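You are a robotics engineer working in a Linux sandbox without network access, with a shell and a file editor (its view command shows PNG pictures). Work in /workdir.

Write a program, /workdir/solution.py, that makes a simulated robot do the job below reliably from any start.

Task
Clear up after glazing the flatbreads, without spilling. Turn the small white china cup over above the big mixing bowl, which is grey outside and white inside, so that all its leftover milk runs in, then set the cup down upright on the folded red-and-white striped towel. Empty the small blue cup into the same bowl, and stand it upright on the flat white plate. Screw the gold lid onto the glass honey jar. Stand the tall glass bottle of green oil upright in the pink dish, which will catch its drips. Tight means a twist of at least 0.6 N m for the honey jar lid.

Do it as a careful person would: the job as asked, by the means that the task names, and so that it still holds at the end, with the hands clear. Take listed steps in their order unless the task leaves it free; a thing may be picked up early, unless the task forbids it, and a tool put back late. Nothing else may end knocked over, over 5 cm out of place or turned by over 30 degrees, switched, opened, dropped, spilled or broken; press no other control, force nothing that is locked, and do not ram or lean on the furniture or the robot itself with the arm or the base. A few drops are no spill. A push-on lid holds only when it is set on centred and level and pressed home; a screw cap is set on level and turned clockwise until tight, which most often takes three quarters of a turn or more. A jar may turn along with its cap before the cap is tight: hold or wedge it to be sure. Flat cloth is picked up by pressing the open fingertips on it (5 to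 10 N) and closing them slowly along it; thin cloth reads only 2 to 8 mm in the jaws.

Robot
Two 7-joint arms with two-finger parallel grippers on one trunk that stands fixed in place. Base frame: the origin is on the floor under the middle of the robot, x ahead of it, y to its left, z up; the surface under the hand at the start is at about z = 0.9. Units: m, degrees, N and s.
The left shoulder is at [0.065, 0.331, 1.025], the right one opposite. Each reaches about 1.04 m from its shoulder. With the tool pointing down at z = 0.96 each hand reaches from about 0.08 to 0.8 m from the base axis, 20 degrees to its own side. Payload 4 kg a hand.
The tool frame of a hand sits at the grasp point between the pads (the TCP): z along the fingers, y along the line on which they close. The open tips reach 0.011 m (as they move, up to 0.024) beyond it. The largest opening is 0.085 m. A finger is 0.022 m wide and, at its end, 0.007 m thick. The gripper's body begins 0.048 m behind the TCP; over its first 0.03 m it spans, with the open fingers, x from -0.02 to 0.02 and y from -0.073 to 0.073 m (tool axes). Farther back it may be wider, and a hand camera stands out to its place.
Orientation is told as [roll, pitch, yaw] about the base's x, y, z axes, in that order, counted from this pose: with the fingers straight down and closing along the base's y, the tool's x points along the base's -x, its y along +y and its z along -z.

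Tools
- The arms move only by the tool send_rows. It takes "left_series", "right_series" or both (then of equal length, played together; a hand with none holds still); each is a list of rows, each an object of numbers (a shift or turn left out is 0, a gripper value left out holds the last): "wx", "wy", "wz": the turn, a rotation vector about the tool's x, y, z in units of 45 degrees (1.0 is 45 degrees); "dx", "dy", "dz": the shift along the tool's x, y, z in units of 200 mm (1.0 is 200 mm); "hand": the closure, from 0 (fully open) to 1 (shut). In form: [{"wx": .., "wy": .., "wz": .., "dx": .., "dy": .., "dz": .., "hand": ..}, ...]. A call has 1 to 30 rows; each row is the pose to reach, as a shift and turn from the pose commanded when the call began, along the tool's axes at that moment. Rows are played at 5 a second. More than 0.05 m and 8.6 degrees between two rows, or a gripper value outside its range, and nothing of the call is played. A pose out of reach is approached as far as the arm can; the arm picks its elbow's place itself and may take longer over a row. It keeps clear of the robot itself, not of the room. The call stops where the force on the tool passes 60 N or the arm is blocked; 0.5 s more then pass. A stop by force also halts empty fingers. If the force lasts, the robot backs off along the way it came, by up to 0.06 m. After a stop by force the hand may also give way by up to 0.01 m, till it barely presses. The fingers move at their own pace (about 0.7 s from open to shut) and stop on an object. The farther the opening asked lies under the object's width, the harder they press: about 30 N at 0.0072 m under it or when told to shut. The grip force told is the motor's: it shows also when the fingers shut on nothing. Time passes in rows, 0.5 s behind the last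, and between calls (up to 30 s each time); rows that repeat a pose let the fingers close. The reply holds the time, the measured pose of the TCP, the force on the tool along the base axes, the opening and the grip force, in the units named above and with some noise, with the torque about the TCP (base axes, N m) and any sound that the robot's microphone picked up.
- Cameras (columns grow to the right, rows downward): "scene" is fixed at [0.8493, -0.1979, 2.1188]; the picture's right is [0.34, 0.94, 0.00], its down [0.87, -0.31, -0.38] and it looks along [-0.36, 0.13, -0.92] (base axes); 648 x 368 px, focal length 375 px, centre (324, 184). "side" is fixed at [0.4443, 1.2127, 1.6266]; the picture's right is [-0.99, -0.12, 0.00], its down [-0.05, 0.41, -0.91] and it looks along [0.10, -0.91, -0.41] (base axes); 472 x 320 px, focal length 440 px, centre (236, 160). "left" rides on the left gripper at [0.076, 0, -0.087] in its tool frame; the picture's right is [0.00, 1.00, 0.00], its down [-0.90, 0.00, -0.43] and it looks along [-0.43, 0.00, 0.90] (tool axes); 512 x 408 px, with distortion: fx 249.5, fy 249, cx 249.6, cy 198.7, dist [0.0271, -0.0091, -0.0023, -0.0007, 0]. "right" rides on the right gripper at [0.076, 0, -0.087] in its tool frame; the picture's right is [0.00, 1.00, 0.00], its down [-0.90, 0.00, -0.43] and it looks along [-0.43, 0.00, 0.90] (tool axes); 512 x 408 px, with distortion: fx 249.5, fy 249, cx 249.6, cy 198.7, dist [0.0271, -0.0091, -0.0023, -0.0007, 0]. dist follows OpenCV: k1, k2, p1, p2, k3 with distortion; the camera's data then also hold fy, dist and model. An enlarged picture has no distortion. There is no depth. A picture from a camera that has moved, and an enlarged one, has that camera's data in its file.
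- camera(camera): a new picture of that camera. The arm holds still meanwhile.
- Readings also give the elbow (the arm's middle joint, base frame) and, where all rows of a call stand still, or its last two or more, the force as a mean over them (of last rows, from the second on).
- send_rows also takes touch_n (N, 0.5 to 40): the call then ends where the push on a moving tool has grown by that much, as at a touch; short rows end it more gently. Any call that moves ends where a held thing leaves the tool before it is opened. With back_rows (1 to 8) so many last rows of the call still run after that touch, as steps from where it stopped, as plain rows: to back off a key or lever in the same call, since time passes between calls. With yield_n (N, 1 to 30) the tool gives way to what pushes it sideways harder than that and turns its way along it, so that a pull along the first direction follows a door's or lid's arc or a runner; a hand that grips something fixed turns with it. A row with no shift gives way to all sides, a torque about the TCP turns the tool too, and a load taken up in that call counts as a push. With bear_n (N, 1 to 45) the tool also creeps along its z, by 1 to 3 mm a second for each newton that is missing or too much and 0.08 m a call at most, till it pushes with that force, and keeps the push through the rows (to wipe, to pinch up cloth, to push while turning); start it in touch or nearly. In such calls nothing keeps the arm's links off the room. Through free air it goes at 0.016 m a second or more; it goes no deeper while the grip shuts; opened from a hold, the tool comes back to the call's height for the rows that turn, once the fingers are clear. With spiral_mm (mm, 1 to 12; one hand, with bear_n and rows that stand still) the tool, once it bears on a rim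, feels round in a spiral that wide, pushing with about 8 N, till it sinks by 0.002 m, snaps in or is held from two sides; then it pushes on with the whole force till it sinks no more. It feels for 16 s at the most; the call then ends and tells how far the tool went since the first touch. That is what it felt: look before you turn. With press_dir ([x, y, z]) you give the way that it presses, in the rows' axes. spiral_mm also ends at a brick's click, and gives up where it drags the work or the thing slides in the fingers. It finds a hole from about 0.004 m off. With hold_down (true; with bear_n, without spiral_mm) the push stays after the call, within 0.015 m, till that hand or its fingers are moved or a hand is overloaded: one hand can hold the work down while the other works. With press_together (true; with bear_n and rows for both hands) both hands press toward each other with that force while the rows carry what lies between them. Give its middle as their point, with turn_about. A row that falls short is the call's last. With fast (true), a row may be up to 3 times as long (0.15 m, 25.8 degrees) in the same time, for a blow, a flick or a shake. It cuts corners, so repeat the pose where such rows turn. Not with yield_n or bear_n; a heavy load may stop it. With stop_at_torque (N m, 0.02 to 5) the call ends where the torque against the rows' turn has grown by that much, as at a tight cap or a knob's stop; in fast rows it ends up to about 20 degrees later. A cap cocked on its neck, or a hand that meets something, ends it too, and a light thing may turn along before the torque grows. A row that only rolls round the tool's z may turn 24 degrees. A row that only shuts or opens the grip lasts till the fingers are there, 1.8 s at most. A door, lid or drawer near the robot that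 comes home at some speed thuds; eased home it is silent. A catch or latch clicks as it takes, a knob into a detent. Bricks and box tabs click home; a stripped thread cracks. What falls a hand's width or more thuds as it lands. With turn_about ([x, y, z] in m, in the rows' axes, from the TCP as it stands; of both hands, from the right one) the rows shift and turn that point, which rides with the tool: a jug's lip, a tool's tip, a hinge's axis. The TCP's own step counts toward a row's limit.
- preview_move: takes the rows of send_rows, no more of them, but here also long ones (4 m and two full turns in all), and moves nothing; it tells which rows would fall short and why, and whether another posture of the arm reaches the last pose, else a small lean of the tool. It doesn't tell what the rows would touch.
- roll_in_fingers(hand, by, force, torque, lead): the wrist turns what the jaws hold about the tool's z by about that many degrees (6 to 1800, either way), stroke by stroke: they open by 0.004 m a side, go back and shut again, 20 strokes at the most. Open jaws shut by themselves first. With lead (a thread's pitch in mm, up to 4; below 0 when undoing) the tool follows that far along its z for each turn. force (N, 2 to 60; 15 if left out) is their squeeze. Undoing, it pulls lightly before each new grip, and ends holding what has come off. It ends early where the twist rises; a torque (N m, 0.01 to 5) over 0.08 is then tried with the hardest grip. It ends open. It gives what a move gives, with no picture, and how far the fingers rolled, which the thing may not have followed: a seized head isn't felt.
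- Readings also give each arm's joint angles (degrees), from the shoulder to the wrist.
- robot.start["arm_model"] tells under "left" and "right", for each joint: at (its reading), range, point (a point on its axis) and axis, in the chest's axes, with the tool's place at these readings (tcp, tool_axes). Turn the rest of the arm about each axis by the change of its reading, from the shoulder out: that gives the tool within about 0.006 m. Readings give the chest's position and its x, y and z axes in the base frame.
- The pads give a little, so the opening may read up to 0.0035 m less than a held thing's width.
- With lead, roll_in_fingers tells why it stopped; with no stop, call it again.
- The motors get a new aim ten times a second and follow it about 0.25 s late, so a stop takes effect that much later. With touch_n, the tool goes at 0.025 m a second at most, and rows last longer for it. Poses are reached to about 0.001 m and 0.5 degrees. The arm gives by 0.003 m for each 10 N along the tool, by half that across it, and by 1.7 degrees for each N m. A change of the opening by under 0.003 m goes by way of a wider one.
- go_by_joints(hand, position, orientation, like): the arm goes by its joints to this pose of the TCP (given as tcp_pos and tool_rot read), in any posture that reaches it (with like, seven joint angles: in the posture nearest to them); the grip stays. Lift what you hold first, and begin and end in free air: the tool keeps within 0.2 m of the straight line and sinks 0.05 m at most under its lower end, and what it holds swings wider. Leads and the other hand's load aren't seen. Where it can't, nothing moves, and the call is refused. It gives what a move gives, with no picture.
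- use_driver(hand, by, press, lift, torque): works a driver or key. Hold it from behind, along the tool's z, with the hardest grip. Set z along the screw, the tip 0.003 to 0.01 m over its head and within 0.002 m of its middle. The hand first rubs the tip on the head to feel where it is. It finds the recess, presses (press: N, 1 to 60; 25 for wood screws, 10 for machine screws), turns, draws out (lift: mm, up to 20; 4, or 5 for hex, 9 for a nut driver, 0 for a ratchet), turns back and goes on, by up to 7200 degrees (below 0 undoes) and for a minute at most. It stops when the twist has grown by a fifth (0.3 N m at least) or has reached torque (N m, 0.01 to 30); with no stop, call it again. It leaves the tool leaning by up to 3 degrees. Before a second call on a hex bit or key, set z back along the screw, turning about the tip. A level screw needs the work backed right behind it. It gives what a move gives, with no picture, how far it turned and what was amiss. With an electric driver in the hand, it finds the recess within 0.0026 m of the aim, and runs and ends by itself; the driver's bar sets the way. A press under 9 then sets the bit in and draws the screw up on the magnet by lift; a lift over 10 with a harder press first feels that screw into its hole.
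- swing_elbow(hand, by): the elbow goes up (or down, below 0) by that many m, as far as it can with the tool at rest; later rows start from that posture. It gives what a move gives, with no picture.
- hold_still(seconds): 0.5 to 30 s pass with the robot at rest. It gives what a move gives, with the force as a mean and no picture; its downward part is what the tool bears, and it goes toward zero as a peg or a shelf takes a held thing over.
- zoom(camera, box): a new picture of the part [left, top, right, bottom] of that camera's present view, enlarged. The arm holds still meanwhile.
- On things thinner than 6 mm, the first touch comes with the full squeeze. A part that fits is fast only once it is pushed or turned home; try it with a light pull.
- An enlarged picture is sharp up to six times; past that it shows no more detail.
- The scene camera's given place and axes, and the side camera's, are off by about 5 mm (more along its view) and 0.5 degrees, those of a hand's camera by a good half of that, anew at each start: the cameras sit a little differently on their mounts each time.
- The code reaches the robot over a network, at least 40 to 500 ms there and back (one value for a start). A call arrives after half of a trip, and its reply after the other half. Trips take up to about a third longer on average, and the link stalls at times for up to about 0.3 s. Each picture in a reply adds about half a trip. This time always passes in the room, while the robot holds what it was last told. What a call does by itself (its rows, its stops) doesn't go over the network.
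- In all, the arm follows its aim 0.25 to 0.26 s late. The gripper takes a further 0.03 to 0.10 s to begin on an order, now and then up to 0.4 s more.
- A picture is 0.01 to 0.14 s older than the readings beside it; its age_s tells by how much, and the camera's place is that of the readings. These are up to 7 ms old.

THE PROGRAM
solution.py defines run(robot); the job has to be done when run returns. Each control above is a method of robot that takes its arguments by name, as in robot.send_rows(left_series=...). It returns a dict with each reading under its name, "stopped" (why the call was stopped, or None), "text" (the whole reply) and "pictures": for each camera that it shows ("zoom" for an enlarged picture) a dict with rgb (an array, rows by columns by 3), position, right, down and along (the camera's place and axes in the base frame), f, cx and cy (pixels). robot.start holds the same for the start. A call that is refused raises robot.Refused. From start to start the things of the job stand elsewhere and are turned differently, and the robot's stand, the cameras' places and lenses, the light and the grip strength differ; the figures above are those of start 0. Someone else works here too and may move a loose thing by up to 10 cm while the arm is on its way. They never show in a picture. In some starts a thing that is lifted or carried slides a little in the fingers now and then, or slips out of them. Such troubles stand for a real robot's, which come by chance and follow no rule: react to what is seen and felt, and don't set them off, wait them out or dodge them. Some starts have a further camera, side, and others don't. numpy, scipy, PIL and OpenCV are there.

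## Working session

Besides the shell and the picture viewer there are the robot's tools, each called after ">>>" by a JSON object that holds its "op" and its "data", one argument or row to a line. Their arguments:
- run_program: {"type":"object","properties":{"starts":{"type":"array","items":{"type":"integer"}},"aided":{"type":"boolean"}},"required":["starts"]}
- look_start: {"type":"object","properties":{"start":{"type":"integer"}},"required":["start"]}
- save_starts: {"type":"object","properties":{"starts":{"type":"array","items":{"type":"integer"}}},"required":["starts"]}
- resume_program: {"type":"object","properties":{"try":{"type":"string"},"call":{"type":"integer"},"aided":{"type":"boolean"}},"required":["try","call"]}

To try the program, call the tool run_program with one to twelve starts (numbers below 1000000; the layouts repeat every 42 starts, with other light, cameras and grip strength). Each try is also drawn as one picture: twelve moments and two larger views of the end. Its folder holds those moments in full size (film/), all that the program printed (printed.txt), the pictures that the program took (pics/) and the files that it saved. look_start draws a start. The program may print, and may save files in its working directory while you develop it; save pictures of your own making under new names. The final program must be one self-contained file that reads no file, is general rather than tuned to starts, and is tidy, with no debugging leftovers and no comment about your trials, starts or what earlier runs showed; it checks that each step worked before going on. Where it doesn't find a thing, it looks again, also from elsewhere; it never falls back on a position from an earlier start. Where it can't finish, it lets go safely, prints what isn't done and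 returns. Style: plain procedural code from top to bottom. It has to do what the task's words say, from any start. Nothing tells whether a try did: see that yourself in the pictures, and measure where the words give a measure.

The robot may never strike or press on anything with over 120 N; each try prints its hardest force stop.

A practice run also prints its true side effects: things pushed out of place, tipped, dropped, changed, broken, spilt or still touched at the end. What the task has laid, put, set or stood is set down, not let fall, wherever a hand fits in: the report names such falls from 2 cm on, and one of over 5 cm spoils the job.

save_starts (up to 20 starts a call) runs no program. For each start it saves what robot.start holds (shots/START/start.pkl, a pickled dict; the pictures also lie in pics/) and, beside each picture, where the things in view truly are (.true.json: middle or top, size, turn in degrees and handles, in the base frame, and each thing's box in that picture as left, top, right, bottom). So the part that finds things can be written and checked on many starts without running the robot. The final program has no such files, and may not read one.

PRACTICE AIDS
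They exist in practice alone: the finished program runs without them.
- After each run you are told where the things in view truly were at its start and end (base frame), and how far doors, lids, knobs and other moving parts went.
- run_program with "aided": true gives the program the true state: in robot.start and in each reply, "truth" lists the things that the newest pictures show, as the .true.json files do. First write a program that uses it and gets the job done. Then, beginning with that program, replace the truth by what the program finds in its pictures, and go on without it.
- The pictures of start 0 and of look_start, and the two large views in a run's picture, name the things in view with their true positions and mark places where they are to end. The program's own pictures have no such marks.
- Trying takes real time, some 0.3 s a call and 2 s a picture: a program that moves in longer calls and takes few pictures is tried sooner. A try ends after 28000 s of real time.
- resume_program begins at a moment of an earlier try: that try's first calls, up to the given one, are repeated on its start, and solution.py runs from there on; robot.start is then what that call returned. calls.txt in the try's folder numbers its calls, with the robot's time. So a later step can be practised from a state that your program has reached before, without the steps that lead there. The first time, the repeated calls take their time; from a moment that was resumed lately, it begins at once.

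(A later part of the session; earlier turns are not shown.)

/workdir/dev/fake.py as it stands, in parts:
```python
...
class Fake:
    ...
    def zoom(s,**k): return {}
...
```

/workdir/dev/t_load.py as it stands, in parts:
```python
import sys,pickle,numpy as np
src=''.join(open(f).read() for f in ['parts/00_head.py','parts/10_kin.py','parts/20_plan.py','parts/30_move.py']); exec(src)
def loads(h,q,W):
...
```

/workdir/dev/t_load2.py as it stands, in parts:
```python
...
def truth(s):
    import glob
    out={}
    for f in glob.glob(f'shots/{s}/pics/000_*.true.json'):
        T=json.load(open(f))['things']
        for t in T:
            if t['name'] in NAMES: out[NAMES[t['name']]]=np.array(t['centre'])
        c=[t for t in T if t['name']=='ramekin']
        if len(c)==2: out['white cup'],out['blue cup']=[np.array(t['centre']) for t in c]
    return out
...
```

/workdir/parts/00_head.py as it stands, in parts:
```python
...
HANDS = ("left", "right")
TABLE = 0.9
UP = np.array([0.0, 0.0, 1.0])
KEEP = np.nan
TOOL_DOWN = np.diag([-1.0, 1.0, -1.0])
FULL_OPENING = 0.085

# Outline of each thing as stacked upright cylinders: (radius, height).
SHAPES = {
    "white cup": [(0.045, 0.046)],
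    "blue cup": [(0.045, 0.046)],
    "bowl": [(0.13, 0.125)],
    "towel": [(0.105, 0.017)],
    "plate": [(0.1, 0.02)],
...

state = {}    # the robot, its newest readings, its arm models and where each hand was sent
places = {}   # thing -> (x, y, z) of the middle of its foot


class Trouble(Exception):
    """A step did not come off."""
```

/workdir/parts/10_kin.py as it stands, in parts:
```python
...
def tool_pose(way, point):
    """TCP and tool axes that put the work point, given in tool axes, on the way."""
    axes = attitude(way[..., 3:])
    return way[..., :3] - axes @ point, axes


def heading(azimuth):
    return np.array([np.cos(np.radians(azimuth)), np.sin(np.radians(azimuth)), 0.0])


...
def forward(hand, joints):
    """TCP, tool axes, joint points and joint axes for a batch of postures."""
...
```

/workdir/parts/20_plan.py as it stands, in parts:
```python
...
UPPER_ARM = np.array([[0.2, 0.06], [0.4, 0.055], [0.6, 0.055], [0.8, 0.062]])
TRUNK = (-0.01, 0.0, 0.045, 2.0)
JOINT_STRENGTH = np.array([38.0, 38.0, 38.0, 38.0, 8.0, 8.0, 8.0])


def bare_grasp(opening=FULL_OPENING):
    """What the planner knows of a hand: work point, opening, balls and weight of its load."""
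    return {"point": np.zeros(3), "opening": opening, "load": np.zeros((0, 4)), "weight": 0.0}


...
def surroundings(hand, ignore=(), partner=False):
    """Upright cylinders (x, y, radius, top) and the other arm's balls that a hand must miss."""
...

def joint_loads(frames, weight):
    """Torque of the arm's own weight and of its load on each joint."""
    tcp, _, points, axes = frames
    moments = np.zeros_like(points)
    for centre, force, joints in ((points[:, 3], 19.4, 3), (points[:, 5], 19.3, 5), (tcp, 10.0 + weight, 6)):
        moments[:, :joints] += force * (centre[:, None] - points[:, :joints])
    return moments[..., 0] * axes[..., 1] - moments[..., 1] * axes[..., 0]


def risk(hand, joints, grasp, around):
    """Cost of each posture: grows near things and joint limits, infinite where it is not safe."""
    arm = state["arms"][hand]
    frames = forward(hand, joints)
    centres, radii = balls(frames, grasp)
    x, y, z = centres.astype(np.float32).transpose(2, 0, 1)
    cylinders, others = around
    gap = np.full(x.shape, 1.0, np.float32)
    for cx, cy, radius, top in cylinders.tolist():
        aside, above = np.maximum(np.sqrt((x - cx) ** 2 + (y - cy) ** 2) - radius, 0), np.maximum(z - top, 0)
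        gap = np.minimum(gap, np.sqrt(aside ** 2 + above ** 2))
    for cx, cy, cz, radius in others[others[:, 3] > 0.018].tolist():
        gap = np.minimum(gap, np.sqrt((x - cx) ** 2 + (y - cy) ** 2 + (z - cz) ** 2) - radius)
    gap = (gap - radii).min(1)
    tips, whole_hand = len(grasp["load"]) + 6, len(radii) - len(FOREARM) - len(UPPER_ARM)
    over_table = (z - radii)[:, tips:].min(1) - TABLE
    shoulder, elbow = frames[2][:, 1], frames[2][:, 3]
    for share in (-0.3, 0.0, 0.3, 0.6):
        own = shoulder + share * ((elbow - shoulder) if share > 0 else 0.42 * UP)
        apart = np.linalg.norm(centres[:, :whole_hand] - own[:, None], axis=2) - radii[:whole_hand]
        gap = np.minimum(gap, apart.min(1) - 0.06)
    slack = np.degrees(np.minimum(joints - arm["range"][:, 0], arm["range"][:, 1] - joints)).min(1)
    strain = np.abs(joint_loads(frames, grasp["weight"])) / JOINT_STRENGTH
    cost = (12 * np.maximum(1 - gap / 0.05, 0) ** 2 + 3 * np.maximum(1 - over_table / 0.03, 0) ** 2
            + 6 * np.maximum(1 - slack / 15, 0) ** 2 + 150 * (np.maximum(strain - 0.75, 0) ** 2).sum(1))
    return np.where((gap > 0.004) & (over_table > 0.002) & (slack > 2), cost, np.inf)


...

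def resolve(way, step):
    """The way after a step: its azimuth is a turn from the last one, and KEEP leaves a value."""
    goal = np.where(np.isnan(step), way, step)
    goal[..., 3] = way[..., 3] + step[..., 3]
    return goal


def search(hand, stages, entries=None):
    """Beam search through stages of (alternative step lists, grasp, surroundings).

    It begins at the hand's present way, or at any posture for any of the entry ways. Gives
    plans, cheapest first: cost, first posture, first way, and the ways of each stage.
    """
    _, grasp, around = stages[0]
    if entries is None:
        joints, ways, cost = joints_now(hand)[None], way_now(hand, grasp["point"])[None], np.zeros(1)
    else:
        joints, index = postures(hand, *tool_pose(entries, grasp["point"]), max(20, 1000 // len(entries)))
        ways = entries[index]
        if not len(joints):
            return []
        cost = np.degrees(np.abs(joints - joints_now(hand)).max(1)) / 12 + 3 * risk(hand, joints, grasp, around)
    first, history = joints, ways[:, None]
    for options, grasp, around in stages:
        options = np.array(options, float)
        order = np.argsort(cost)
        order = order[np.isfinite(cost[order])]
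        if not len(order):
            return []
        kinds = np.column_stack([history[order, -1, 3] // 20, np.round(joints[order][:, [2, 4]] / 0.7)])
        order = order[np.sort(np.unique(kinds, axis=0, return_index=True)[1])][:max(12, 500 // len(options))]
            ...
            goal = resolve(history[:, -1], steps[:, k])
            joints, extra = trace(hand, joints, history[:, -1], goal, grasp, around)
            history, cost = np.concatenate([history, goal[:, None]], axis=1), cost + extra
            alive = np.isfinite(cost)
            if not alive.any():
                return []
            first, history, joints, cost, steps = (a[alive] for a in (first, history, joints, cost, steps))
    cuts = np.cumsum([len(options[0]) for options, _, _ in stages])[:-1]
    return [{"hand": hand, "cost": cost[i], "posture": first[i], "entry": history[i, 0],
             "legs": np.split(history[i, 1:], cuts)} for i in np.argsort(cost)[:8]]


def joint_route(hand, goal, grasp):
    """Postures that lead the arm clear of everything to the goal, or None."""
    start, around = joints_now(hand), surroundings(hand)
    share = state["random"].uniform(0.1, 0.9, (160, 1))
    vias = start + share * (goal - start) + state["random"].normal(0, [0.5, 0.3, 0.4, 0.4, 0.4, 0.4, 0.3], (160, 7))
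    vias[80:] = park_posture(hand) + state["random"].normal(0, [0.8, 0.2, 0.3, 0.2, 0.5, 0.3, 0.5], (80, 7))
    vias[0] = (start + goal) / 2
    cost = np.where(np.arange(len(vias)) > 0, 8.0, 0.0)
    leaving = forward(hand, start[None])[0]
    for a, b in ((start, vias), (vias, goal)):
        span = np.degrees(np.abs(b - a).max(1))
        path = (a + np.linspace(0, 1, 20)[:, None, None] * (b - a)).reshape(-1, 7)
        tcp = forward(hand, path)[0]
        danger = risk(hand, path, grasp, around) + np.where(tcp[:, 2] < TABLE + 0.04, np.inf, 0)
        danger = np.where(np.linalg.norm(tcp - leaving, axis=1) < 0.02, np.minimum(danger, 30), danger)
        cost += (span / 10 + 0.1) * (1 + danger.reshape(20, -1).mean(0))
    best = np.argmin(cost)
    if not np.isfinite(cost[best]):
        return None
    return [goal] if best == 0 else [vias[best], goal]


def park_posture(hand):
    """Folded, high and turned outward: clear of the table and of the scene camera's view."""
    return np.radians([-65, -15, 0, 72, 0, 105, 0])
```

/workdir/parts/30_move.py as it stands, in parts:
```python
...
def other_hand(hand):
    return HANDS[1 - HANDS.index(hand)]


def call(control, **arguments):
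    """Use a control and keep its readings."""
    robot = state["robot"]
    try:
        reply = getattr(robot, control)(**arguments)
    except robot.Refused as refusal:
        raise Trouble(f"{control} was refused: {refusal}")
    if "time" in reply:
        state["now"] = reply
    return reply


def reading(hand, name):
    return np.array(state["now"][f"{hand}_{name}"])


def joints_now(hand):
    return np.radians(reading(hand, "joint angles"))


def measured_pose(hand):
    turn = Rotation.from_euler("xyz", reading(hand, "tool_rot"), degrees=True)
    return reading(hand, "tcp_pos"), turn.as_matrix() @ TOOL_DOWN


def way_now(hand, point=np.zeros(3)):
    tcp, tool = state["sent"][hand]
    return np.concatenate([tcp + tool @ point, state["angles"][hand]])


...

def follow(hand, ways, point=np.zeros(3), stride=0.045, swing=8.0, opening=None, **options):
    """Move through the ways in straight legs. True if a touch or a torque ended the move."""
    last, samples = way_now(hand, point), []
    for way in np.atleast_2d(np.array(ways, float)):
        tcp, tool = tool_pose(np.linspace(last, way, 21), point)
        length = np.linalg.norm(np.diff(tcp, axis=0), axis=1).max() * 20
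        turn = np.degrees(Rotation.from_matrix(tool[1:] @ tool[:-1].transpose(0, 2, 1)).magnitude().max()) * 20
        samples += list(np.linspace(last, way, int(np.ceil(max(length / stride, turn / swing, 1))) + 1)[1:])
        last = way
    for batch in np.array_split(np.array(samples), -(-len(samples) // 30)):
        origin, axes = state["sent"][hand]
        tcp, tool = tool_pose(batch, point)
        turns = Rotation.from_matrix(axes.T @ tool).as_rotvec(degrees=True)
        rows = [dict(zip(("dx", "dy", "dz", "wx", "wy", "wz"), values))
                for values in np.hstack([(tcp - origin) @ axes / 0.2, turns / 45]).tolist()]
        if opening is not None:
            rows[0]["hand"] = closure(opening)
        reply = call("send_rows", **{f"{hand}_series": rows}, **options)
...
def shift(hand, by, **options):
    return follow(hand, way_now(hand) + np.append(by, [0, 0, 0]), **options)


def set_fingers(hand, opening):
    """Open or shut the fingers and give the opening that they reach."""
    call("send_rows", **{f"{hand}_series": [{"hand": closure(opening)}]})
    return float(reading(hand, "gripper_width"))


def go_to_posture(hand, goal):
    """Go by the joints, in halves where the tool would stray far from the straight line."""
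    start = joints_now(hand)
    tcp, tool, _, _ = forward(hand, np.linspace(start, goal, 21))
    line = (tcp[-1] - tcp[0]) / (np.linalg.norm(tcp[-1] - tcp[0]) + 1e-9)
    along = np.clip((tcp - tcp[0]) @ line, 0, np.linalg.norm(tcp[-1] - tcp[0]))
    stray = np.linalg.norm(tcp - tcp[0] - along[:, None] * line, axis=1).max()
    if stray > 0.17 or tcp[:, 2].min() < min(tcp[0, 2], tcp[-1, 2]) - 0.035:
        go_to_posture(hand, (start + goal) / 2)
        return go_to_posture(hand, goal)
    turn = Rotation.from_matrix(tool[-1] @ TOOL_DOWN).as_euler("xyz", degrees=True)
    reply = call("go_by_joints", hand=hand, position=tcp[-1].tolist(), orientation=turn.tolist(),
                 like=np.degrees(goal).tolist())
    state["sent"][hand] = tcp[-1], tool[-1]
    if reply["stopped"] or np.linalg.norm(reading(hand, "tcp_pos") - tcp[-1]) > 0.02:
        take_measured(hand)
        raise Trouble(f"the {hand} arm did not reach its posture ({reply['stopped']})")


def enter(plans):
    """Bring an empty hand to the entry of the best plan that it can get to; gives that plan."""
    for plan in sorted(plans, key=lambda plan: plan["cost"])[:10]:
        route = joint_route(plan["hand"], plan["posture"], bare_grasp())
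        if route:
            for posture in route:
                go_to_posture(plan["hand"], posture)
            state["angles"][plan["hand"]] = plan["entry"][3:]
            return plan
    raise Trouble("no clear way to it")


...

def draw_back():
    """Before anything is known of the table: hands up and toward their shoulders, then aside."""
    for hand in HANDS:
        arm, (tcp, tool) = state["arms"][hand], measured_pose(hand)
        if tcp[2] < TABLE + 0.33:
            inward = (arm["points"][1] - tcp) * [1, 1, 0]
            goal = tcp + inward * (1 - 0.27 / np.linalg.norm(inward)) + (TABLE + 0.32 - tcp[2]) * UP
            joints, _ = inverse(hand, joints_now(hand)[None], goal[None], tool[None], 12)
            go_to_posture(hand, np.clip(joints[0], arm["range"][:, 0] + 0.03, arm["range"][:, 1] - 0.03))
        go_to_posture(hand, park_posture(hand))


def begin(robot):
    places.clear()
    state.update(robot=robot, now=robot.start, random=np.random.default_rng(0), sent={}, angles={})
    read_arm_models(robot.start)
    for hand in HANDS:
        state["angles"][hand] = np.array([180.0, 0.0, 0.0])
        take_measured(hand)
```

```bash
cd /workdir; cat > parts/40_vision.py <<'E'
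# ---------------------------------------------------------------- seeing

# For each thing: circular edges (radius, height) and a coloured band (tint, inner and outer radius,
# height, share of the band that shows the tint).
LOOKS = {
    "bowl": ([(0.129, 0.125), (0.123, 0.125)], ("pale", 0.0, 0.12, 0.125, 0.9)),
    "dish": ([(0.074, 0.04), (0.068, 0.04)], ("pink", 0.06, 0.074, 0.04, 0.5)),
    "plate": ([(0.0995, 0.019)], ("pale", 0.0, 0.09, 0.015, 0.9)),
    "towel": ([], ("striped", 0.0, 0.1, 0.017, 0.8)),
    "jar": ([(0.035, 0.065), (0.0255, 0.094)], ("honey", 0.0, 0.03, 0.07, 0.4)),
    "lid": ([(0.03, 0.011)], ("gold", 0.0, 0.028, 0.013, 0.6)),
    "white cup": ([(0.045, 0.045), (0.0385, 0.045)], ("pale", 0.0, 0.036, 0.046, 0.8)),
    "blue cup": ([(0.045, 0.045), (0.0385, 0.045)], ("pale", 0.0, 0.036, 0.046, 0.8)),
}
# The bottle is known by what is dark in it: oil, stopper and pourer (radius, height, contrast).
BOTTLE_DARKS = [(0.043, 0.05, 0.4), (0.043, 0.17, 0.4), (0.012, 0.335, 0.6), (0.016, 0.352, 0.6)]


def project(picture, points):
    """Pixel columns and rows of points; points behind the camera fall outside the picture."""
    relative = points - picture["position"]
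    depth = np.maximum(relative @ picture["along"], 1e-4)
    x, y = (np.clip(relative @ picture[axis] / depth, -2, 2) for axis in ("right", "down"))
    k1, k2, p1, p2, k3 = picture["dist"] if "dist" in picture else np.zeros(5)
    r2 = x * x + y * y
    radial = 1 + r2 * (k1 + r2 * (k2 + r2 * k3))
    x, y = (x * radial + 2 * p1 * x * y + p2 * (r2 + 2 * x * x),
            y * radial + 2 * p2 * x * y + p1 * (r2 + 2 * y * y))
    return picture["cx"] + picture["f"] * x, picture["cy"] + picture.get("fy", picture["f"]) * y


def develop(picture):
    """Add the colours relative to the picture's own grey, which takes out exposure and cast."""
    rgb = np.asarray(picture["rgb"], np.float32)
    some = rgb[::4, ::4].reshape(-1, 3)
    plain = some[(some.min(1) > 0.62 * some.max(1)) & (some.min(1) > 70) & (some.max(1) < 250)]
    grey = np.median(plain, axis=0) if len(plain) > 50 else np.full(3, 180, np.float32)
    return dict(picture, colours=(rgb + 6) / (grey + 6))


def top_view(picture, centre, cells, cell):
    """The level plane through centre as seen from above (rows along x), and what of it is in view."""
    steps = np.arange(-cells, cells + 1) * cell
    plane = centre + np.stack(np.broadcast_arrays(steps[:, None], steps[None], 0.0), axis=-1)
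    columns, rows = (np.float32(pixels - 0.5) for pixels in project(picture, plane))
    colours = picture["colours"]
    pixels_in_cell = cell * picture["f"] / np.linalg.norm(centre - picture["position"])
    if pixels_in_cell > 1.2:
        colours = cv2.GaussianBlur(colours, (0, 0), 0.4 * pixels_in_cell)
    seen = (columns > 1) & (rows > 1) & (columns < colours.shape[1] - 2) & (rows < colours.shape[0] - 2)
    return cv2.remap(colours, columns, rows, cv2.INTER_LINEAR, borderMode=cv2.BORDER_REPLICATE), np.float32(seen)


def offsets(radius):
    """Complex offsets of the cells of a square kernel."""
    steps = np.arange(-int(radius) - 3, int(radius) + 4)
    return steps[:, None] + 1j * steps[None]


def gather(image, kernel):
    return cv2.filter2D(np.float32(image), -1, np.float32(kernel), borderType=cv2.BORDER_CONSTANT)


def band_mean(image, seen, inner, outer):
    """Mean of an image over the ring between two radii (cells) round each cell."""
    distance = np.abs(offsets(outer))
    band = np.clip(outer + 0.5 - distance, 0, 1) * np.clip(distance - inner + 1, 0, 1)
    band /= band.sum()
    return gather(image * seen, band) / np.maximum(gather(seen, band), 0.6)


def circle_evidence(view, seen, radius):
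    """How well edges follow a circle of that radius (cells) round each cell, up to about 1."""
    smooth = cv2.GaussianBlur(np.log(view), (0, 0), 0.8)
    slope = np.gradient(smooth, axis=0) + 1j * np.gradient(smooth, axis=1)
    edges = seen * (slope ** 2).mean(2) / ((np.abs(slope) ** 2).mean(2) + 0.008 ** 2)
    offset = offsets(radius)
    ring = np.exp(-0.5 * ((np.abs(offset) - radius) / 0.7) ** 2)
    ring /= ring.sum()
    normals = ring * np.exp(2j * np.angle(offset))
    return (gather(edges.real, normals.real) + gather(edges.imag, normals.imag)) / np.maximum(gather(seen, ring), 0.6)


def tint(kind, view, cell):
    """Mask of the cells that show a kind of colour."""
    red, green, blue = view.transpose(2, 0, 1)
    redness, yellowness = np.log(red / green), np.log(green / blue)
    if kind == "pale":
        return (green > 0.6) & (np.abs(redness) < 0.15) & (np.abs(yellowness) < 0.2)
    if kind == "pink":
        return (redness > 0.22) & (yellowness < -0.06)
    if kind == "honey":
        return (redness > 0.3) & (red < 1.0)
    if kind == "gold":
        return (yellowness > 0.35) & (redness < 0.4)
    if kind == "wood":
        return (yellowness > 0.17) & (redness < 0.4) & (green > 0.6)
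    reds = np.uint8(redness > 0.35)
    brush = np.uint8(np.abs(offsets(0.018 / cell)) <= 0.018 / cell)
    stripes = reds & ~cv2.morphologyEx(reds, cv2.MORPH_OPEN, brush)
    return cv2.morphologyEx(stripes, cv2.MORPH_CLOSE, brush) > 0


def likeness(name, picture, centre, cells, cell):
    """For each cell round centre, how much the picture looks as if the thing stood there."""
    if name == "bottle":
        contrasts = []
        for radius, height, contrast in BOTTLE_DARKS:
            view, seen = top_view(picture, centre + height * UP, cells, cell)
            bright = np.log(view.max(2))
            inside = band_mean(bright, seen, 0, radius / cell)
            contrasts.append(np.tanh((band_mean(bright, seen, radius / cell + 1, 1.7 * radius / cell) - inside) / contrast))
        return 0.5 * np.mean(contrasts, axis=0) + 0.5 * np.min(contrasts, axis=0)
    circles, (kind, inner, outer, height, share) = LOOKS[name]
    view, seen = top_view(picture, centre + height * UP, cells, cell)
    colour = band_mean(tint(kind, view, cell), seen, inner / cell, outer / cell) / share
    if not circles:
        return colour
    edges = [circle_evidence(*top_view(picture, centre + height * UP, cells, cell), radius / cell)
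             for radius, height in circles]
    return np.minimum(colour, 1) * np.mean(edges, axis=0)


def peak(scores):
    """Row and column of the highest score, to a fraction of a cell, counted from the middle."""
    i, j = np.add(np.unravel_index(np.argmax(scores[1:-1, 1:-1]), np.subtract(scores.shape, 2)), 1)
    fine = [np.clip((a - c) / min(2 * (a - 2 * b + c), -1e-9), -0.5, 0.5)
            for a, b, c in (scores[i - 1:i + 2, j], scores[i, j - 1:j + 2])]
    return np.array([i, j]) + fine - len(scores) // 2


def spot(name, picture, near, reach, taken=()):
    """Best place for a thing within reach of near, apart from taken (place, radius), and its score."""
    radius = SHAPES[name][0][0]
    cell = max(radius / 45, 0.8 * np.linalg.norm(near - picture["position"]) / picture["f"], reach / 220)
    cells = int((reach + 1.5 * radius) / cell) + 4
    scores = likeness(name, picture, near, cells, cell)
    ground = offsets(cells - 3) * cell
    scores[np.abs(ground) > reach] = -1
    for place, size in taken:
        scores[np.abs(ground - complex(*(place - near)[:2])) < size] = -1
    return near + np.append(peak(scores) * cell, 0), float(scores.max())


E
cat > dev/vis.py <<'E'
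import sys,glob,json,pickle,time,os
for f in sorted(glob.glob('/workdir/parts/[0-4]*.py')): exec(open(f).read())
np.set_printoptions(precision=3,suppress=True,linewidth=220)
NAMES={'stoneware mixing bowl':'bowl','folded tea towel':'towel','side plate':'plate','deep dish':'dish','honey jar':'jar','honey jar lid':'lid','olive oil bottle':'bottle'}
def truth(s):
    out={}
    for f in glob.glob(f'/workdir/shots/{s}/pics/000_*.true.json'):
        T=json.load(open(f))['things']
        for t in T:
            if t['name'] in NAMES: out[NAMES[t['name']]]=np.array([*t['centre'][:2],TABLE])
        c=[t for t in T if t['name']=='ramekin']
        if len(c)==2: out['white cup'],out['blue cup']=[np.array([*t['centre'][:2],TABLE]) for t in c]
    return out
def load(png):
    d=json.load(open(png[:-4]+'.json')); d={k:(np.array(v) if isinstance(v,list) else v) for k,v in d.items()}
    d['rgb']=cv2.imread(png)[...,::-1].copy(); return develop(d)
E
cat runs/011_start44/pics/009_right.json; echo; cat runs/011_start44/pics/010_zoom.json; echo
cat > dev/t_v1.py <<'E'
exec(open('dev/vis.py').read())
runs=sorted(glob.glob('runs/01[12]_start*'))
for run in runs:
    s=int(run.split('start')[1]); f=sorted(glob.glob(run+'/pics/*scene.png'))[1]; T=truth(s); p=load(f); out=[]; t0=time.time()
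    for n in ['bowl','dish','plate','towel','bottle','jar','lid','white cup','blue cup']:
        pl,sc=spot(n,p,T[n],0.04)
        tk=[(T[n],0.05)]+([(T[c],0.05) for c in('white cup','blue cup')] if 'cup' in n else [])
        p2,s2=spot(n,p,np.array([0.62,-0.12,TABLE]),0.8,tk)
        near=min(T,key=lambda k:np.linalg.norm(T[k]-p2)); near=near[:3] if np.linalg.norm(T[near]-p2)<0.12 else 'in' if 0.2<p2[0]<1.1 else 'out'
        out.append('%s %3d %3d %.2f/%.2f%-3s'%(n[:3],*((pl-T[n])[:2]*1000),sc,s2,near))
    print('%2d f%d'%(s,p['f']),'|'.join(out),'%.1f'%(time.time()-t0))
E
python3 dev/t_v1.py
```

```text
{"position": [0.2805, -0.2215, 1.0853], "right": [1.0, 0.0025, 0.0017], "down": [0.0014, -0.9022, 0.4311], "along": [0.0026, -0.4311, -0.9022], "f": 249.5, "cx": 249.6, "cy": 198.7, "fy": 249.0, "dist": [0.0271, -0.0091, -0.0023, -0.0007, 0], "model": "radial", "age_s": 0.034}
{"position": [0.2806, -0.2213, 1.0853], "right": [1.0, 0.0029, 0.0016], "down": [0.0019, -0.902, 0.4317], "along": [0.0027, -0.4317, -0.902], "f": 714.7, "cx": 261.7, "cy": 559.8, "age_s": 0.027}
 1 f316 bow   2   7 0.80/0.54bow|dis   0   6 0.94/0.13dis|pla   0   8 0.79/0.48bow|tow   1   8 0.70/0.64tow|bot  -4   7 0.69/0.57out|jar   5   7 0.66/0.31tow|lid   5   6 0.81/0.38in |whi   2   7 0.71/0.79bot|blu   9  18 0.66/0.79bot 1.2
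11 f353 bow -13  -3 0.68/0.57bow|dis -13   0 0.94/0.57dis|pla  -9   0 0.88/0.50bow|tow -14   0 0.84/0.72tow|bot  -9   4 0.74/0.67out|jar -14  -1 0.75/0.32tow|lid -11  -3 0.86/0.41in |whi   1  -8 0.70/0.77bot|blu -22  -4 0.70/0.77bot 1.2
15 f431 bow  13  -5 0.71/0.50bow|dis  14 -11 0.91/0.81dis|pla  16  -7 0.83/0.54bow|tow  21  -4 0.87/0.82tow|bot  14   2 0.80/0.60out|jar  11  -2 0.75/0.33tow|lid  18  -2 0.89/0.54in |whi  19  -7 0.80/0.64whi|blu  18  -6 0.74/0.64whi 1.2
 2 f313 bow  10   0 0.69/0.46bow|dis   4  -3 0.93/0.29dis|pla   5   0 0.76/0.53bow|tow  13   0 0.83/0.78tow|bot   1   3 0.82/0.59out|jar  14   1 0.74/0.34tow|lid  10  -4 0.81/0.42in |whi  29   1 0.67/0.64bow|blu  19 -18 0.72/0.64bow 1.2
21 f462 bow   1   0 0.66/0.38bow|dis   0  -6 0.88/0.67dis|pla   2   0 0.81/0.56out|tow   3  -4 0.95/0.74tow|bot  -2  13 0.70/0.60out|jar   0  -2 0.74/0.32tow|lid   4  -2 0.87/0.13in |whi   0   0 0.77/0.68bot|blu   3  -1 0.76/0.68bot 1.2
26 f311 bow   0  -4 0.68/0.38in |dis   0  -6 0.92/0.26dis|pla  -2  -2 0.65/0.49bow|tow   5  -2 0.86/0.73tow|bot  -5   3 0.75/0.63out|jar   2   1 0.68/0.34tow|lid   2  -3 0.74/0.41in |whi   0  -2 0.73/0.62bow|blu   5 -14 0.64/0.62bow 1.2
44 f295 bow   3   7 0.71/0.52bow|dis  10  11 0.93/0.10dis|pla   6   7 0.86/0.47bow|tow  11  13 0.86/0.79tow|bot   2  13 0.73/0.61out|jar   4  13 0.65/0.30tow|lid   2   7 0.77/0.35in |whi   4  10 0.63/0.67bot|blu  20   7 0.71/0.67bot 1.2
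57 f432 bow   1   2 0.71/0.40out|dis   2   4 0.93/0.37dis|pla   3   5 0.89/0.55bow|tow   4   5 0.84/0.72tow|bot   2  13 0.73/0.61out|jar   0   1 0.73/0.33tow|lid   4   4 0.92/0.67in |whi   2   3 0.77/0.65bow|blu   2   6 0.72/0.65bow 1.2
10 f327 bow  -2   0 0.74/0.34out|dis   0   0 0.93/0.55dis|pla   0   1 0.87/0.52bow|tow   1  -1 0.73/0.62tow|bot  -2  13 0.64/0.60out|jar  -1   0 0.70/0.31tow|lid   3   1 0.44/0.47in |whi   2  -1 0.74/0.60bow|blu   1   2 0.77/0.60bow 1.2
11 f353 bow -13  -3 0.68/0.57bow|dis -13   0 0.94/0.57dis|pla  -9   0 0.88/0.50bow|tow -14   0 0.84/0.72tow|bot  -9   4 0.74/0.67out|jar -14  -1 0.75/0.32tow|lid -11  -3 0.86/0.41in |whi   1  -8 0.70/0.77bot|blu -22  -4 0.70/0.77bot 1.2
17 f302 bow   3   2 0.75/0.52bow|dis   3  -4 0.96/0.28dis|pla   4   2 0.75/0.45bow|tow   9   5 0.69/0.64tow|bot   1   2 0.64/0.56out|jar  11  10 0.73/0.33tow|lid  12   4 0.03/0.43in |whi  13   4 0.72/0.61out|blu  30   3 0.79/0.61out 1.1
27 f275 bow  -6 -13 0.79/0.52bow|dis  -7 -11 0.97/0.37dis|pla  -7 -10 0.72/0.53bow|tow  -2 -10 0.70/0.65tow|bot  -9 -10 0.64/0.53out|jar  -5 -10 0.65/0.31tow|lid  -4 -10 0.69/0.17in |whi  10  -6 0.69/0.69out|blu  13  -1 0.81/0.69out 0.9
35 f436 bow  13  16 0.74/0.48bow|dis  16  15 0.87/0.41dis|pla  15  18 0.77/0.49bow|tow  18  14 0.82/0.74tow|bot   4  31 0.64/0.55out|jar  19  19 0.73/0.30tow|lid  17  18 0.64/0.46in |whi  16  18 0.80/0.70bow|blu  24   5 0.73/0.70bow 1.2
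39 f286 bow  -2  13 0.85/0.56bow|dis  -1  11 0.97/0.37dis|pla   0  13 0.71/0.53bow|tow   2  18 0.69/0.66tow|bot  -1  16 0.69/0.57out|jar   1  20 0.71/0.35tow|lid   0  15 0.83/0.40in |whi   4  18 0.68/0.80bot|blu  10   7 0.67/0.80bot 0.9
59 f312 bow  -8  -5 0.81/0.55bow|dis  -8  -5 0.95/0.50dis|pla  -7  -6 0.95/0.54bow|tow  -6   0 0.77/0.67tow|bot  -4  -7 0.60/0.57out|jar  -9  -3 0.64/0.31tow|lid  -8 -10 0.74/0.33in |whi  -7  -4 0.74/0.59bot|blu   3   5 0.74/0.59bot 1.2
 8 f252 bow   1  14 0.79/0.54bow|dis  -2  10 0.81/0.50dis|pla   0   9 0.65/0.68bow|tow   2  10 0.73/0.68tow|bot   7   4 0.61/0.55out|jar   4  22 0.73/0.32tow|lid   2  16 0.88/0.17in |whi   8  22 0.63/0.65out|blu   7   9 0.80/0.65out 0.7
```

```bash
cd /workdir; python3 - <<'E'
s=open('parts/20_plan.py').read()
s=s.replace('JOINT_STRENGTH = np.array([38.0, 38.0, 38.0, 38.0, 8.0, 8.0, 8.0])','JOINT_STRENGTH = np.array([34.8, 34.8, 34.8, 34.8, 7.5, 7.5, 7.5])')
s=s.replace('''TRUNK = (-0.01, 0.0, 0.045, 2.0)
''','''TRUNK = (-0.01, 0.0, 0.045, 2.0)
CLUTTER_TOP = TABLE + 0.06
''')
s=s.replace('''def bare_grasp(opening=FULL_OPENING):
    """What the planner knows of a hand: work point, opening, balls and weight of its load."""
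    return {"point": np.zeros(3), "opening": opening, "load": np.zeros((0, 4)), "weight": 0.0}
''','''def make_grasp(opening=FULL_OPENING, point=(0, 0, 0), load=(), weight=0.0):
    """What the planner knows of a hand: opening, work point, balls and weight of its load."""
    return {"opening": opening, "point": np.array(point, float), "load": np.reshape(load, (-1, 4)), "weight": weight}
''')
s=s.replace('bare_grasp','make_grasp')
s=s.replace('''def joint_loads(''','''def clutter_distance(x, y):
    """Level distance to the nearest thing on the table that is not part of the job."""
    index = [np.clip(np.round((value - middle) / MAP_CELL).astype(int) + MAP_CELLS, 0, 2 * MAP_CELLS)
             for value, middle in zip((x, y), TABLE_MIDDLE)]
    return state["clutter"][tuple(index)]


def joint_loads(''')
s=s.replace('''    gap = np.full(x.shape, 1.0, np.float32)
''','''    gap = np.hypot(clutter_distance(x, y), np.maximum(z - CLUTTER_TOP, 0))
''')
s=s.replace('''150 * (np.maximum(strain - 0.75, 0) ** 2).sum(1))
    return np.where((gap > 0.004) & (over_table > 0.002) & (slack > 2), cost, np.inf)''','''150 * (np.maximum(strain - 0.82, 0) ** 2).sum(1)
            + 20 * np.maximum(-0.03 - elbow[:, 0], 0) + 20 * np.maximum(TABLE + 0.2 - elbow[:, 2], 0))
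    return np.where((gap > 0.004) & (over_table > 0.002) & (slack > 2) & (strain.max(1) < 1), cost, np.inf)''')
old=s[s.index("def resolve"):s.index("def search")]
s=s.replace(old,'''def to(place=(KEEP, KEEP), z=KEEP, turn=0.0, lean=KEEP, roll=KEEP, back=0.0):
    """A step of a plan. The azimuth is given as a turn, and back stops short along the heading."""
    return [place[0], place[1], z, turn, lean, roll, back]


def resolve(way, step):
    """The way that a step leads to."""
    step = np.asarray(step, float)
    goal = np.where(np.isnan(step[..., :6]), way, step[..., :6])
    goal[..., 3] = way[..., 3] + step[..., 3]
    goal[..., :3] -= step[..., 6:] * heading(goal[..., 3])
    return goal


def entry_ways(step, azimuths, leans):
    return np.array([resolve(np.array([0, 0, 0, azimuth, lean, 0.0]), step) for azimuth in azimuths for lean in leans])


''')
s=s.replace('''        cost = np.degrees(np.abs(joints - joints_now(hand)).max(1)) / 12 + 3 * risk(hand, joints, grasp, around)
''','''        travel = np.degrees(np.abs(joints - joints_now(hand)))
        cost = travel.max(1) / 15 + travel[:, :3].sum(1) / 40 + 3 * risk(hand, joints, grasp, around)
''')
s=s.replace('''"entry": history[i, 0],
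             "legs": np.split(history[i, 1:], cuts)} for i in np.argsort(cost)[:8]]''','''"entry": history[i, 0],
             "legs": np.split(history[i, 1:], cuts), "grasp": stages[0][1]} for i in np.argsort(cost)[:8]]''')
s=s.replace('''def joint_route(hand, goal, grasp):
    """Postures that lead the arm clear of everything to the goal, or None."""
    start, around = joints_now(hand), surroundings(hand)
''','''def joint_route(hand, goal, direct, partner):
    """Postures that lead the empty arm clear of everything to the goal, or None."""
    start, around = joints_now(hand), surroundings(hand, partner=partner)
    grasp = make_grasp(float(reading(hand, "gripper_width")))
''')
s=s.replace('''    cost = np.where(np.arange(len(vias)) > 0, 8.0, 0.0)
''','''    cost = np.where(np.arange(len(vias)) > 0, 8.0, 0.0 if direct else np.inf)
''')
open('parts/20_plan.py','w').write(s)

s=open('parts/10_kin.py').read()
s=s.replace('''    return np.array([np.cos(np.radians(azimuth)), np.sin(np.radians(azimuth)), 0.0])
''','''    angle = np.radians(azimuth)
    return np.stack([np.cos(angle), np.sin(angle), np.zeros_like(angle)], axis=-1)


def azimuth_of(vector):
    return np.degrees(np.arctan2(vector[1], vector[0]))


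def level_distance(a, b):
    return float(np.linalg.norm(np.subtract(a[:2], b[:2])))


def shoulder_of(hand):
    return state["arms"][hand]["points"][1]
''')
open('parts/10_kin.py','w').write(s)

s=open('parts/00_head.py').read()
s=s.replace('''FULL_OPENING = 0.085
''','''FULL_OPENING = 0.085
TABLE_MIDDLE = np.array([0.65, -0.1, TABLE])
MAP_CELL, MAP_CELLS = 0.005, 200
''')
s=s.replace('''class Trouble(Exception):
    """A step did not come off."""
''','''class Trouble(Exception):
    """A step did not come off."""


class Refusal(Trouble):
    """The robot would not make a move, and nothing moved."""
''')
open('parts/00_head.py','w').write(s)

s=open('parts/30_move.py').read()
s=s.replace('raise Trouble(f"{control} was refused: {refusal}")','raise Refusal(f"{control} was refused: {refusal}")')
old=s[s.index("def follow"):s.index("    for batch in np.array_split")]
s=s.replace(old,'''def follow(hand, ways, point=np.zeros(3), stride=0.04, swing=8.0, eased=0, opening=None, **options):
    """Move through the ways in straight legs. True if a touch or a torque ended the move.

    Stride and swing bound a row. An eased leg has at least that many rows and starts and ends softly.
    """
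    last, samples = way_now(hand, point), []
    for way in np.atleast_2d(np.array(ways, float)):
        tcp, tool = tool_pose(np.linspace(last, way, 21), point)
        length = np.linalg.norm(np.diff(tcp, axis=0), axis=1).max() * 20
        turn = np.degrees(Rotation.from_matrix(tool[1:] @ tool[:-1].transpose(0, 2, 1)).magnitude().max()) * 20
        rows = int(np.ceil(max(length / stride, turn / swing, 0.5) * (2 if eased else 1)))
        shares = np.linspace(0, 1, max(rows, eased) + 1)[1:, None]
        if eased:
            shares -= np.sin(2 * np.pi * shares) / (2 * np.pi)
        samples += list(last + shares * (way - last))
        last = way
''')
old=s[s.index("def enter"):s.index("def draw_back")]
s=s.replace(old,'''def travel(hand, goal, partner=False):
    """Bring an empty arm to a posture, by another route if one is refused. True if it got there."""
    for attempt in range(4):
        route = joint_route(hand, goal, attempt == 0, partner)
        try:
            for posture in route or ():
                go_to_posture(hand, posture)
        except Refusal:
            continue
        if route:
            return True
    return False


def enter(plans, name, partner=False):
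    """Bring an empty hand to the entry of the best plan that it can get to; gives that plan."""
    for plan in sorted(plans, key=lambda plan: plan["cost"])[:6]:
        hand = plan["hand"]
        if not partner:
            park(other_hand(hand))
        if travel(hand, plan["posture"], partner):
            state["angles"][hand] = plan["entry"][3:]
            return plan
    raise Trouble(f"no clear way to the {name}")


def park(hand, partner=False):
    if np.abs(joints_now(hand) - park_posture(hand)).max() > 0.4 and not travel(hand, park_posture(hand), partner):
        raise Trouble(f"no clear way back for the {hand} arm")


def advance(hand, stages, what):
    """Plan the stages afresh from where the hand stands; gives the ways of the first."""
    plans = search(hand, stages) or search(hand, stages[:2])
    if not plans:
        raise Trouble(f"the {hand} hand has no clear way {what}")
    return plans[0]["legs"][0]


''')
s=s.replace('''        if tcp[2] < TABLE + 0.33:
            inward = (arm["points"][1] - tcp) * [1, 1, 0]''','''        if tcp[2] < TABLE + 0.33:
            inward = (shoulder_of(hand) - tcp) * [1, 1, 0]''')
s=s.replace('''sent={}, angles={})''','''sent={}, angles={},
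                 held={}, above={}, drift={}, done=set(), clutter=np.ones((2 * MAP_CELLS + 1,) * 2))''')
open('parts/30_move.py','w').write(s)
E
cat > parts/45_find.py <<'E'
# ---------------------------------------------------------------- finding the things

CUPS = ("white cup", "blue cup")
GOOD_SCORE = 0.45
STRAY = 0.13   # how far from its last place a thing is looked for


def photograph(camera):
    return develop(call("camera", camera=camera)["pictures"][camera])


def enlarge(camera, picture, foot, half, top):
    """An enlarged picture of the space round a place, or None if that is out of the camera's view."""
    corners = foot + np.array([[x, y, z] for x in (-half, half) for y in (-half, half) for z in (0, top)])
    rows, columns = picture["rgb"].shape[:2]
    pixels = np.clip(np.column_stack(project(picture, corners)), 0, [columns, rows]).astype(int)
    if np.ptp(pixels, axis=0).min() < 16:
        return None
    box = [*pixels.min(0).tolist(), *pixels.max(0).tolist()]
    return develop(call("zoom", camera=camera, box=box)["pictures"]["zoom"])


def others_than(name, shift=0.0):
    """Spots where the thing cannot be because another stands there."""
    return [(place - shift, SHAPES[other][0][0] + 0.5 * SHAPES[name][0][0]) for other, place in places.items()
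            if other != name and not any(other in pair and name in pair for pair in PAIRS)
            and other not in [held for held, _ in state["held"].values()]]


def scene_drift(place):
    """What to add to a place seen by the scene camera, judged by what the hand cameras saw."""
    if not state["drift"]:
        return np.zeros(3)
    spots, drifts = (np.array(values) for values in zip(*state["drift"].values()))
    odd = np.linalg.norm(drifts - np.median(drifts, axis=0), axis=1) / 0.012
    weights = 1 / (np.linalg.norm(spots - place, axis=1) ** 2 + 0.01) / (1 + odd ** 4)
    return weights @ drifts / weights.sum()


def look_from_above(name, near=None, reach=STRAY):
    """Look for a thing in an enlarged scene picture and note its place. True if it is there."""
    near = places[name] if near is None else near
    drift = scene_drift(near)
    picture = enlarge("scene", state["scene"], near - drift, reach + 1.3 * SHAPES[name][0][0], SHAPES[name][-1][1])
    if picture is None:
        return False
    place, score = spot(name, picture, near - drift, reach, others_than(name, drift))
    if score < GOOD_SCORE:
        return False
    places[name], state["above"][name] = place + drift, place
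    if name in CUPS:
        state["blueness"][name] = blueness(picture, place)
    return True


def look_by_hand(hand, name, reach=STRAY):
    """Look for a thing with a hand's camera and note its place. True if it is there."""
    place, score = spot(name, photograph(hand), places[name], reach, others_than(name))
    if score < GOOD_SCORE:
        return False
    seen_above = state["above"].pop(name, None)
    if seen_above is not None and name not in ("towel", "bottle") and level_distance(place, seen_above) < 0.04:
        state["drift"][name] = place, place - seen_above
    places[name] = place
    return True


def look_again(hand, name):
    """Find a thing on the way to it, from the hand or else from above; gives how far it was off."""
    before = places[name]
    if not (look_by_hand(hand, name) or look_from_above(name)):
        raise Trouble(f"lost sight of the {name}")
    return level_distance(before, places[name])


def blueness(picture, foot):
    """How blue the rim and the outer wall of a cup look."""
    view, seen = top_view(picture, foot + 0.04 * UP, 60, 0.001)
    blue = np.clip(np.log(view[..., 2] / view[..., 0]), 0, None)
    return float(band_mean(blue, seen, 40, 50)[60, 60])


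def map_clutter():
    """Note where the wooden pins lie, which are the only other tall things near the job."""
    view, seen = top_view(state["scene"], TABLE_MIDDLE + 0.03 * UP, MAP_CELLS, MAP_CELL)
    wood = np.uint8(tint("wood", view, MAP_CELL) * seen)
    count, labels, stats, _ = cv2.connectedComponentsWithStats(cv2.morphologyEx(wood, cv2.MORPH_OPEN, np.ones((3, 3))))
    long = [label for label in range(1, count) if np.hypot(*stats[label, 2:4]) > 0.15 / MAP_CELL]
    distance = cv2.distanceTransform(np.uint8(~np.isin(labels, long)), cv2.DIST_L2, 5) * MAP_CELL
    state["clutter"] = np.clip(distance - 0.01, 0, 1)


def search_table(name):
    """Try the likeliest spots of the whole scene picture in turn. True if the thing was found."""
    tried = [(np.array([-1.0, 0, TABLE]), 1.15)]
    for _ in range(4):
        near, score = spot(name, state["scene"], TABLE_MIDDLE, 0.85, others_than(name) + tried)
        if look_from_above(name, near + scene_drift(near), 0.04):
            return True
        tried.append((near, 0.05))
    return False


def search_by_hand(name):
    """Look over the table from both hands' cameras. True if the thing was found."""
    for hand in HANDS:
        for azimuth in (-50, 0, 50):
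            way = np.array([*(shoulder_of(hand) + 0.35 * heading(azimuth))[:2], TABLE + 0.5, azimuth, 60, 0])
            plans = search(hand, [([[to()]], make_grasp(), surroundings(hand))], way[None])
            if plans:
                enter(plans, "table")
                picture = photograph(hand)
                ahead = (way[:3] + 0.25 * heading(azimuth)) * [1, 1, 0] + TABLE * UP
                place, score = spot(name, picture, ahead, 0.45, others_than(name) + [(np.array([-1.0, 0, TABLE]), 1.15)])
                if score > GOOD_SCORE:
                    places[name] = place
                    return True
    return False


def find(*names):
    """Bring the places of these things up to date, with the arms out of the way."""
    state["scene"] = photograph("scene")
    for name in names:
        if not (name in places and look_from_above(name)):
            places.pop(name, None)
            search_table(name) or search_by_hand(name)


def survey():
    find("dish", "bowl", "towel", "plate", "bottle", "jar", "lid", *CUPS)
    map_clutter()
    white, blue = (state["blueness"].get(cup) for cup in CUPS)
    if white is not None and white > (0.02 if blue is None else blue):
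        for notes in (places, state["above"]):
            swapped = {other: notes.pop(cup) for cup, other in zip(CUPS, CUPS[::-1]) if cup in notes}
            notes.update(swapped)


E
cat > parts/50_job.py <<'E'
# ---------------------------------------------------------------- taking and setting down

TURNS = range(-90, 91, 18)
ALL_ROUND = range(-180, 180, 15)


def need(*names):
    """Find these things and the bottle, which the arms must keep away from."""
    find(*dict.fromkeys(names + ("bottle",)))
    for name in names:
        if name not in places:
            raise Trouble(f"cannot find the {name}")


def close_in(hand, name, stages, tolerance=0.015):
    """Look at a thing and go to the end of the first stage, until it stands where it is expected."""
    for _ in range(4):
        off = look_again(hand, name)
        if off < tolerance:
            return
        plan = stages()
        follow(hand, advance(hand, plan, f"to the {name}"), plan[0][1]["point"])
    raise Trouble(f"the {name} does not stay in place")


def grip(hand, name, grasp, narrowest, widest):
    """Shut the fingers on a thing and check that they hold it."""
    width = set_fingers(hand, 0)
    if not narrowest < width < widest:
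        set_fingers(hand, min(width + 0.025, FULL_OPENING))
        raise Trouble(f"the fingers missed the {name} (opening {width:.3f} m)")
    state["held"][hand] = name, dict(grasp, width=width, origin=way_now(hand, grasp["point"]))


def check_hold(hand):
    name, grasp = state["held"][hand]
    if abs(reading(hand, "gripper_width") - grasp["width"]) > 0.004:
        raise Trouble(f"the {name} has slipped")


def lower(hand, point, depth, force):
    """Go down gently by at most depth; True if something was touched."""
    return follow(hand, resolve(way_now(hand, point), to(z=way_now(hand, point)[2] - depth)), point,
                  stride=0.004, touch_n=force)


def release(hand, opening):
    state["held"].pop(hand, None)
    set_fingers(hand, opening)


def level_axes(lean):
    """The heading and the upward direction in the axes of an unrolled tool."""
    sine, cosine = np.sin(np.radians(lean)), np.cos(np.radians(lean))
    return np.array([cosine, 0, sine]), np.array([sine, 0, -cosine])


# ---------------------------------------------------------------- the cups

CUP_HEIGHT, CUP_LEAN, PINCH_OPENING = 0.046, 55, 0.034
CUP_CARRY = TABLE + 0.21
SEAT = {"towel": 0.017, "plate": 0.006, "dish": 0.005}   # height at which things stand on these


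def cup_grasp(side):
    """A pinch on the rim to one side of the cup; the work point is the middle of the rim."""
    ahead, up = level_axes(CUP_LEAN)
    rim = np.array([0, side * 0.039, 0]) + 0.0055 * ahead - 0.003 * up
    return make_grasp(PINCH_OPENING, rim, [*(rim - 0.02 * up), 0.047], 2.0)


def cup_stages(hand, cup, target, grasp):
    """Named stages from above the cup to above its place on the target."""
    side, empty = np.sign(grasp["point"][1]), dict(grasp, load=np.zeros((0, 4)), weight=0.0)
    shut, rim = dict(grasp, opening=0.01), places[cup][2] + CUP_HEIGHT
    free, over, seat = surroundings(hand, [cup]), surroundings(hand, [cup, target]), TABLE + SEAT[target] + CUP_HEIGHT
    start = over if cup in state["done"] else free
    stages = {"hover": ([[to(places[cup], rim + 0.06, back=0.04)]], empty, start),
              "pinch": ([[to(places[cup], rim + 0.03), to(z=rim)]], empty, start),
              "lift": ([[to(z=rim + 0.03), to(z=CUP_CARRY)]], shut, start)}
    if cup not in state["done"]:
        stages.update({
            "near bowl": ([[to(places["bowl"], CUP_CARRY, turn, back=0.12)] for turn in TURNS], shut, free),
            "over bowl": ([[to(places["bowl"], turn=turn)] for turn in (-20, 0, 20)], shut, free),
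            "pour": ([[to(z=TABLE + 0.195, turn=turn, lean=70, roll=80 * side), to(z=TABLE + 0.2, lean=76, roll=110 * side),
                       to(z=TABLE + 0.255, lean=95, roll=168 * side)] for turn in (-25, 0, 25)], shut, free),
            "turn up": ([[to(z=TABLE + 0.22, turn=turn, lean=72, roll=90 * side),
                          to(z=CUP_CARRY, lean=CUP_LEAN, roll=0)] for turn in (-25, 0, 25)], shut, free)})
    stages.update({
        "near target": ([[to(places[target], CUP_CARRY, turn, back=back)] for turn in TURNS for back in (0.1, 0.15)], shut, free),
        "over target": ([[to(places[target], turn=turn), to(z=seat + 0.02)] for turn in (-20, 0, 20)], shut, over),
        "set down": ([[to(z=seat), to(z=seat + 0.08, back=0.05)]], empty, over)})
    return stages


def onward(stages, first):
    names = list(stages)
    return [stages[name] for name in names[names.index(first):]]


def clear_cup(cup, target):
    need(cup, target, "bowl")
    plans = []
    for hand in HANDS:
        for side in (1, -1):
            stages = cup_stages(hand, cup, target, cup_grasp(side))
            plans += search(hand, onward(stages, "pinch"), entry_ways(stages["hover"][0][0][0], ALL_ROUND, [CUP_LEAN]))
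    plan = enter(plans, cup)
    hand, grasp = plan["hand"], cup_grasp(np.sign(plan["grasp"]["point"][1]))
    point = grasp["point"]

    def rest(first):
        return onward(cup_stages(hand, cup, target, grasp), first)

    def ways(stage):
        return advance(hand, rest(stage), f"with the {cup} ({stage})")

    close_in(hand, cup, lambda: rest("hover"))
    above, pinch = ways("pinch")
    follow(hand, above, point, stride=0.02, opening=PINCH_OPENING)
    if follow(hand, pinch, point, stride=0.005, touch_n=6):
        raise Trouble(f"the fingers came down on the {cup}")
    grip(hand, cup, grasp, 0.004, 0.016)
    follow(hand, ways("lift"), point, stride=0.03, eased=5)
    check_hold(hand)
    if cup not in state["done"]:
        follow(hand, ways("near bowl"), point, eased=8)
        close_in(hand, "bowl", lambda: rest("near bowl"), 0.04)
        follow(hand, ways("over bowl"), point, eased=6)
        check_hold(hand)
        follow(hand, ways("pour"), point, swing=6)
        call("hold_still", seconds=2.5)
        check_hold(hand)
        state["poured"] = True
        follow(hand, ways("turn up"), point)
        state["done"].add(cup)
    follow(hand, ways("near target"), point, eased=8)
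    close_in(hand, target, lambda: rest("near target"), 0.04)
    follow(hand, ways("over target"), point, stride=0.03, eased=5)
    check_hold(hand)
    if not lower(hand, point, 0.045, 3):
        raise Trouble(f"the {cup} found no footing")
    places[cup] = np.append(way_now(hand, point)[:2], TABLE + SEAT[target])
    release(hand, PINCH_OPENING)
    follow(hand, [resolve(way_now(hand, point), step) for step in
                  (to(z=places[cup][2] + 0.085), to(z=places[cup][2] + 0.14, back=0.07))], point, stride=0.02)
    set_fingers(hand, FULL_OPENING)
    look_again(hand, cup)
    look_by_hand(hand, target)
    if level_distance(places[cup], places[target]) > 0.03:
        raise Trouble(f"the {cup} is not well on the {target}")


# ---------------------------------------------------------------- the lid

CAMERA_AHEAD, SIGHT_HEIGHT = 0.076, 0.083   # a hand's camera looks straight down on a thing from here
LID_GRIP, LID_OPENING = TABLE + 0.021, 0.08
JAR_TOP = TABLE + 0.096
LID_SEATED = JAR_TOP + 0.0135               # height of the TCP when the lid has sunk onto the thread
JAR_GRIP, JAR_LEAN = TABLE + 0.048, 80
TIGHT = 1.0


def centre_of(hand, name):
    """The middle of the lid or jar, finely, from an enlarged picture taken straight above it."""
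    foot = places[name]
    picture = enlarge(hand, photograph(hand), foot + SHAPES[name][0][1] * UP, 0.05, 0)
    if picture is None:
        raise Trouble(f"lost sight of the {name}")
    place, score = fine_spot(name, picture, foot)
    if score < GOOD_SCORE:
        raise Trouble(f"the {name} does not show clearly")
    return place


def lid_stages(hand):
    lid, jar, around = places["lid"], places["jar"], surroundings(hand, ["lid", "jar"])
    empty, full = make_grasp(LID_OPENING), make_grasp(0.06, load=[0, 0, 0.014, 0.03])
    beside = surroundings(hand, ["lid"])
    sight = TABLE + 0.014 + SIGHT_HEIGHT
    return {
        "sight": ([[to(lid, sight, back=CAMERA_AHEAD)]], empty, beside),
        "second sight": ([[to(lid, turn=turn, back=CAMERA_AHEAD)] for turn in (-150, -110, 110, 150)], empty, beside),
        "take": ([[to(lid, LID_GRIP + 0.05, turn), to(z=LID_GRIP)] for turn in range(-60, 61, 30)], empty, beside),
        "lift": ([[to(z=JAR_TOP + 0.06)]], full, beside),
        "sight jar": ([[to(jar, JAR_TOP + SIGHT_HEIGHT, turn, back=CAMERA_AHEAD)] for turn in range(-60, 181, 20)], full, around),
        "over jar": ([[to(jar, JAR_TOP + 0.045), to(z=JAR_TOP + 0.028)]], full, around),
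        "screw": ([[to(z=LID_SEATED), to(turn=-160)]], full, around)}


def set_lid_on():
    """Take the lid and set it centred on the jar's neck; gives the hand that holds it."""
    plans = []
    for hand in HANDS:
        stages = lid_stages(hand)
        plans += search(hand, onward(stages, "second sight"), entry_ways(stages["sight"][0][0][0], ALL_ROUND, [0]))
    hand = enter(plans, "lid")["hand"]

    def rest(first):
        return onward(lid_stages(hand), first)

    def ways(stage):
        return advance(hand, rest(stage), f"with the lid ({stage})")

    # Two sights from different sides tell the lid's true middle and the camera's own error.
    close_in(hand, "lid", lambda: rest("sight"), 0.008)
    first, first_turn = complex(*centre_of(hand, "lid")[:2]), np.exp(1j * np.radians(way_now(hand)[3]))
    follow(hand, ways("second sight"), opening=LID_OPENING)
    second, second_turn = complex(*centre_of(hand, "lid")[:2]), np.exp(1j * np.radians(way_now(hand)[3]))
    error = (first - second) / (first_turn - second_turn)
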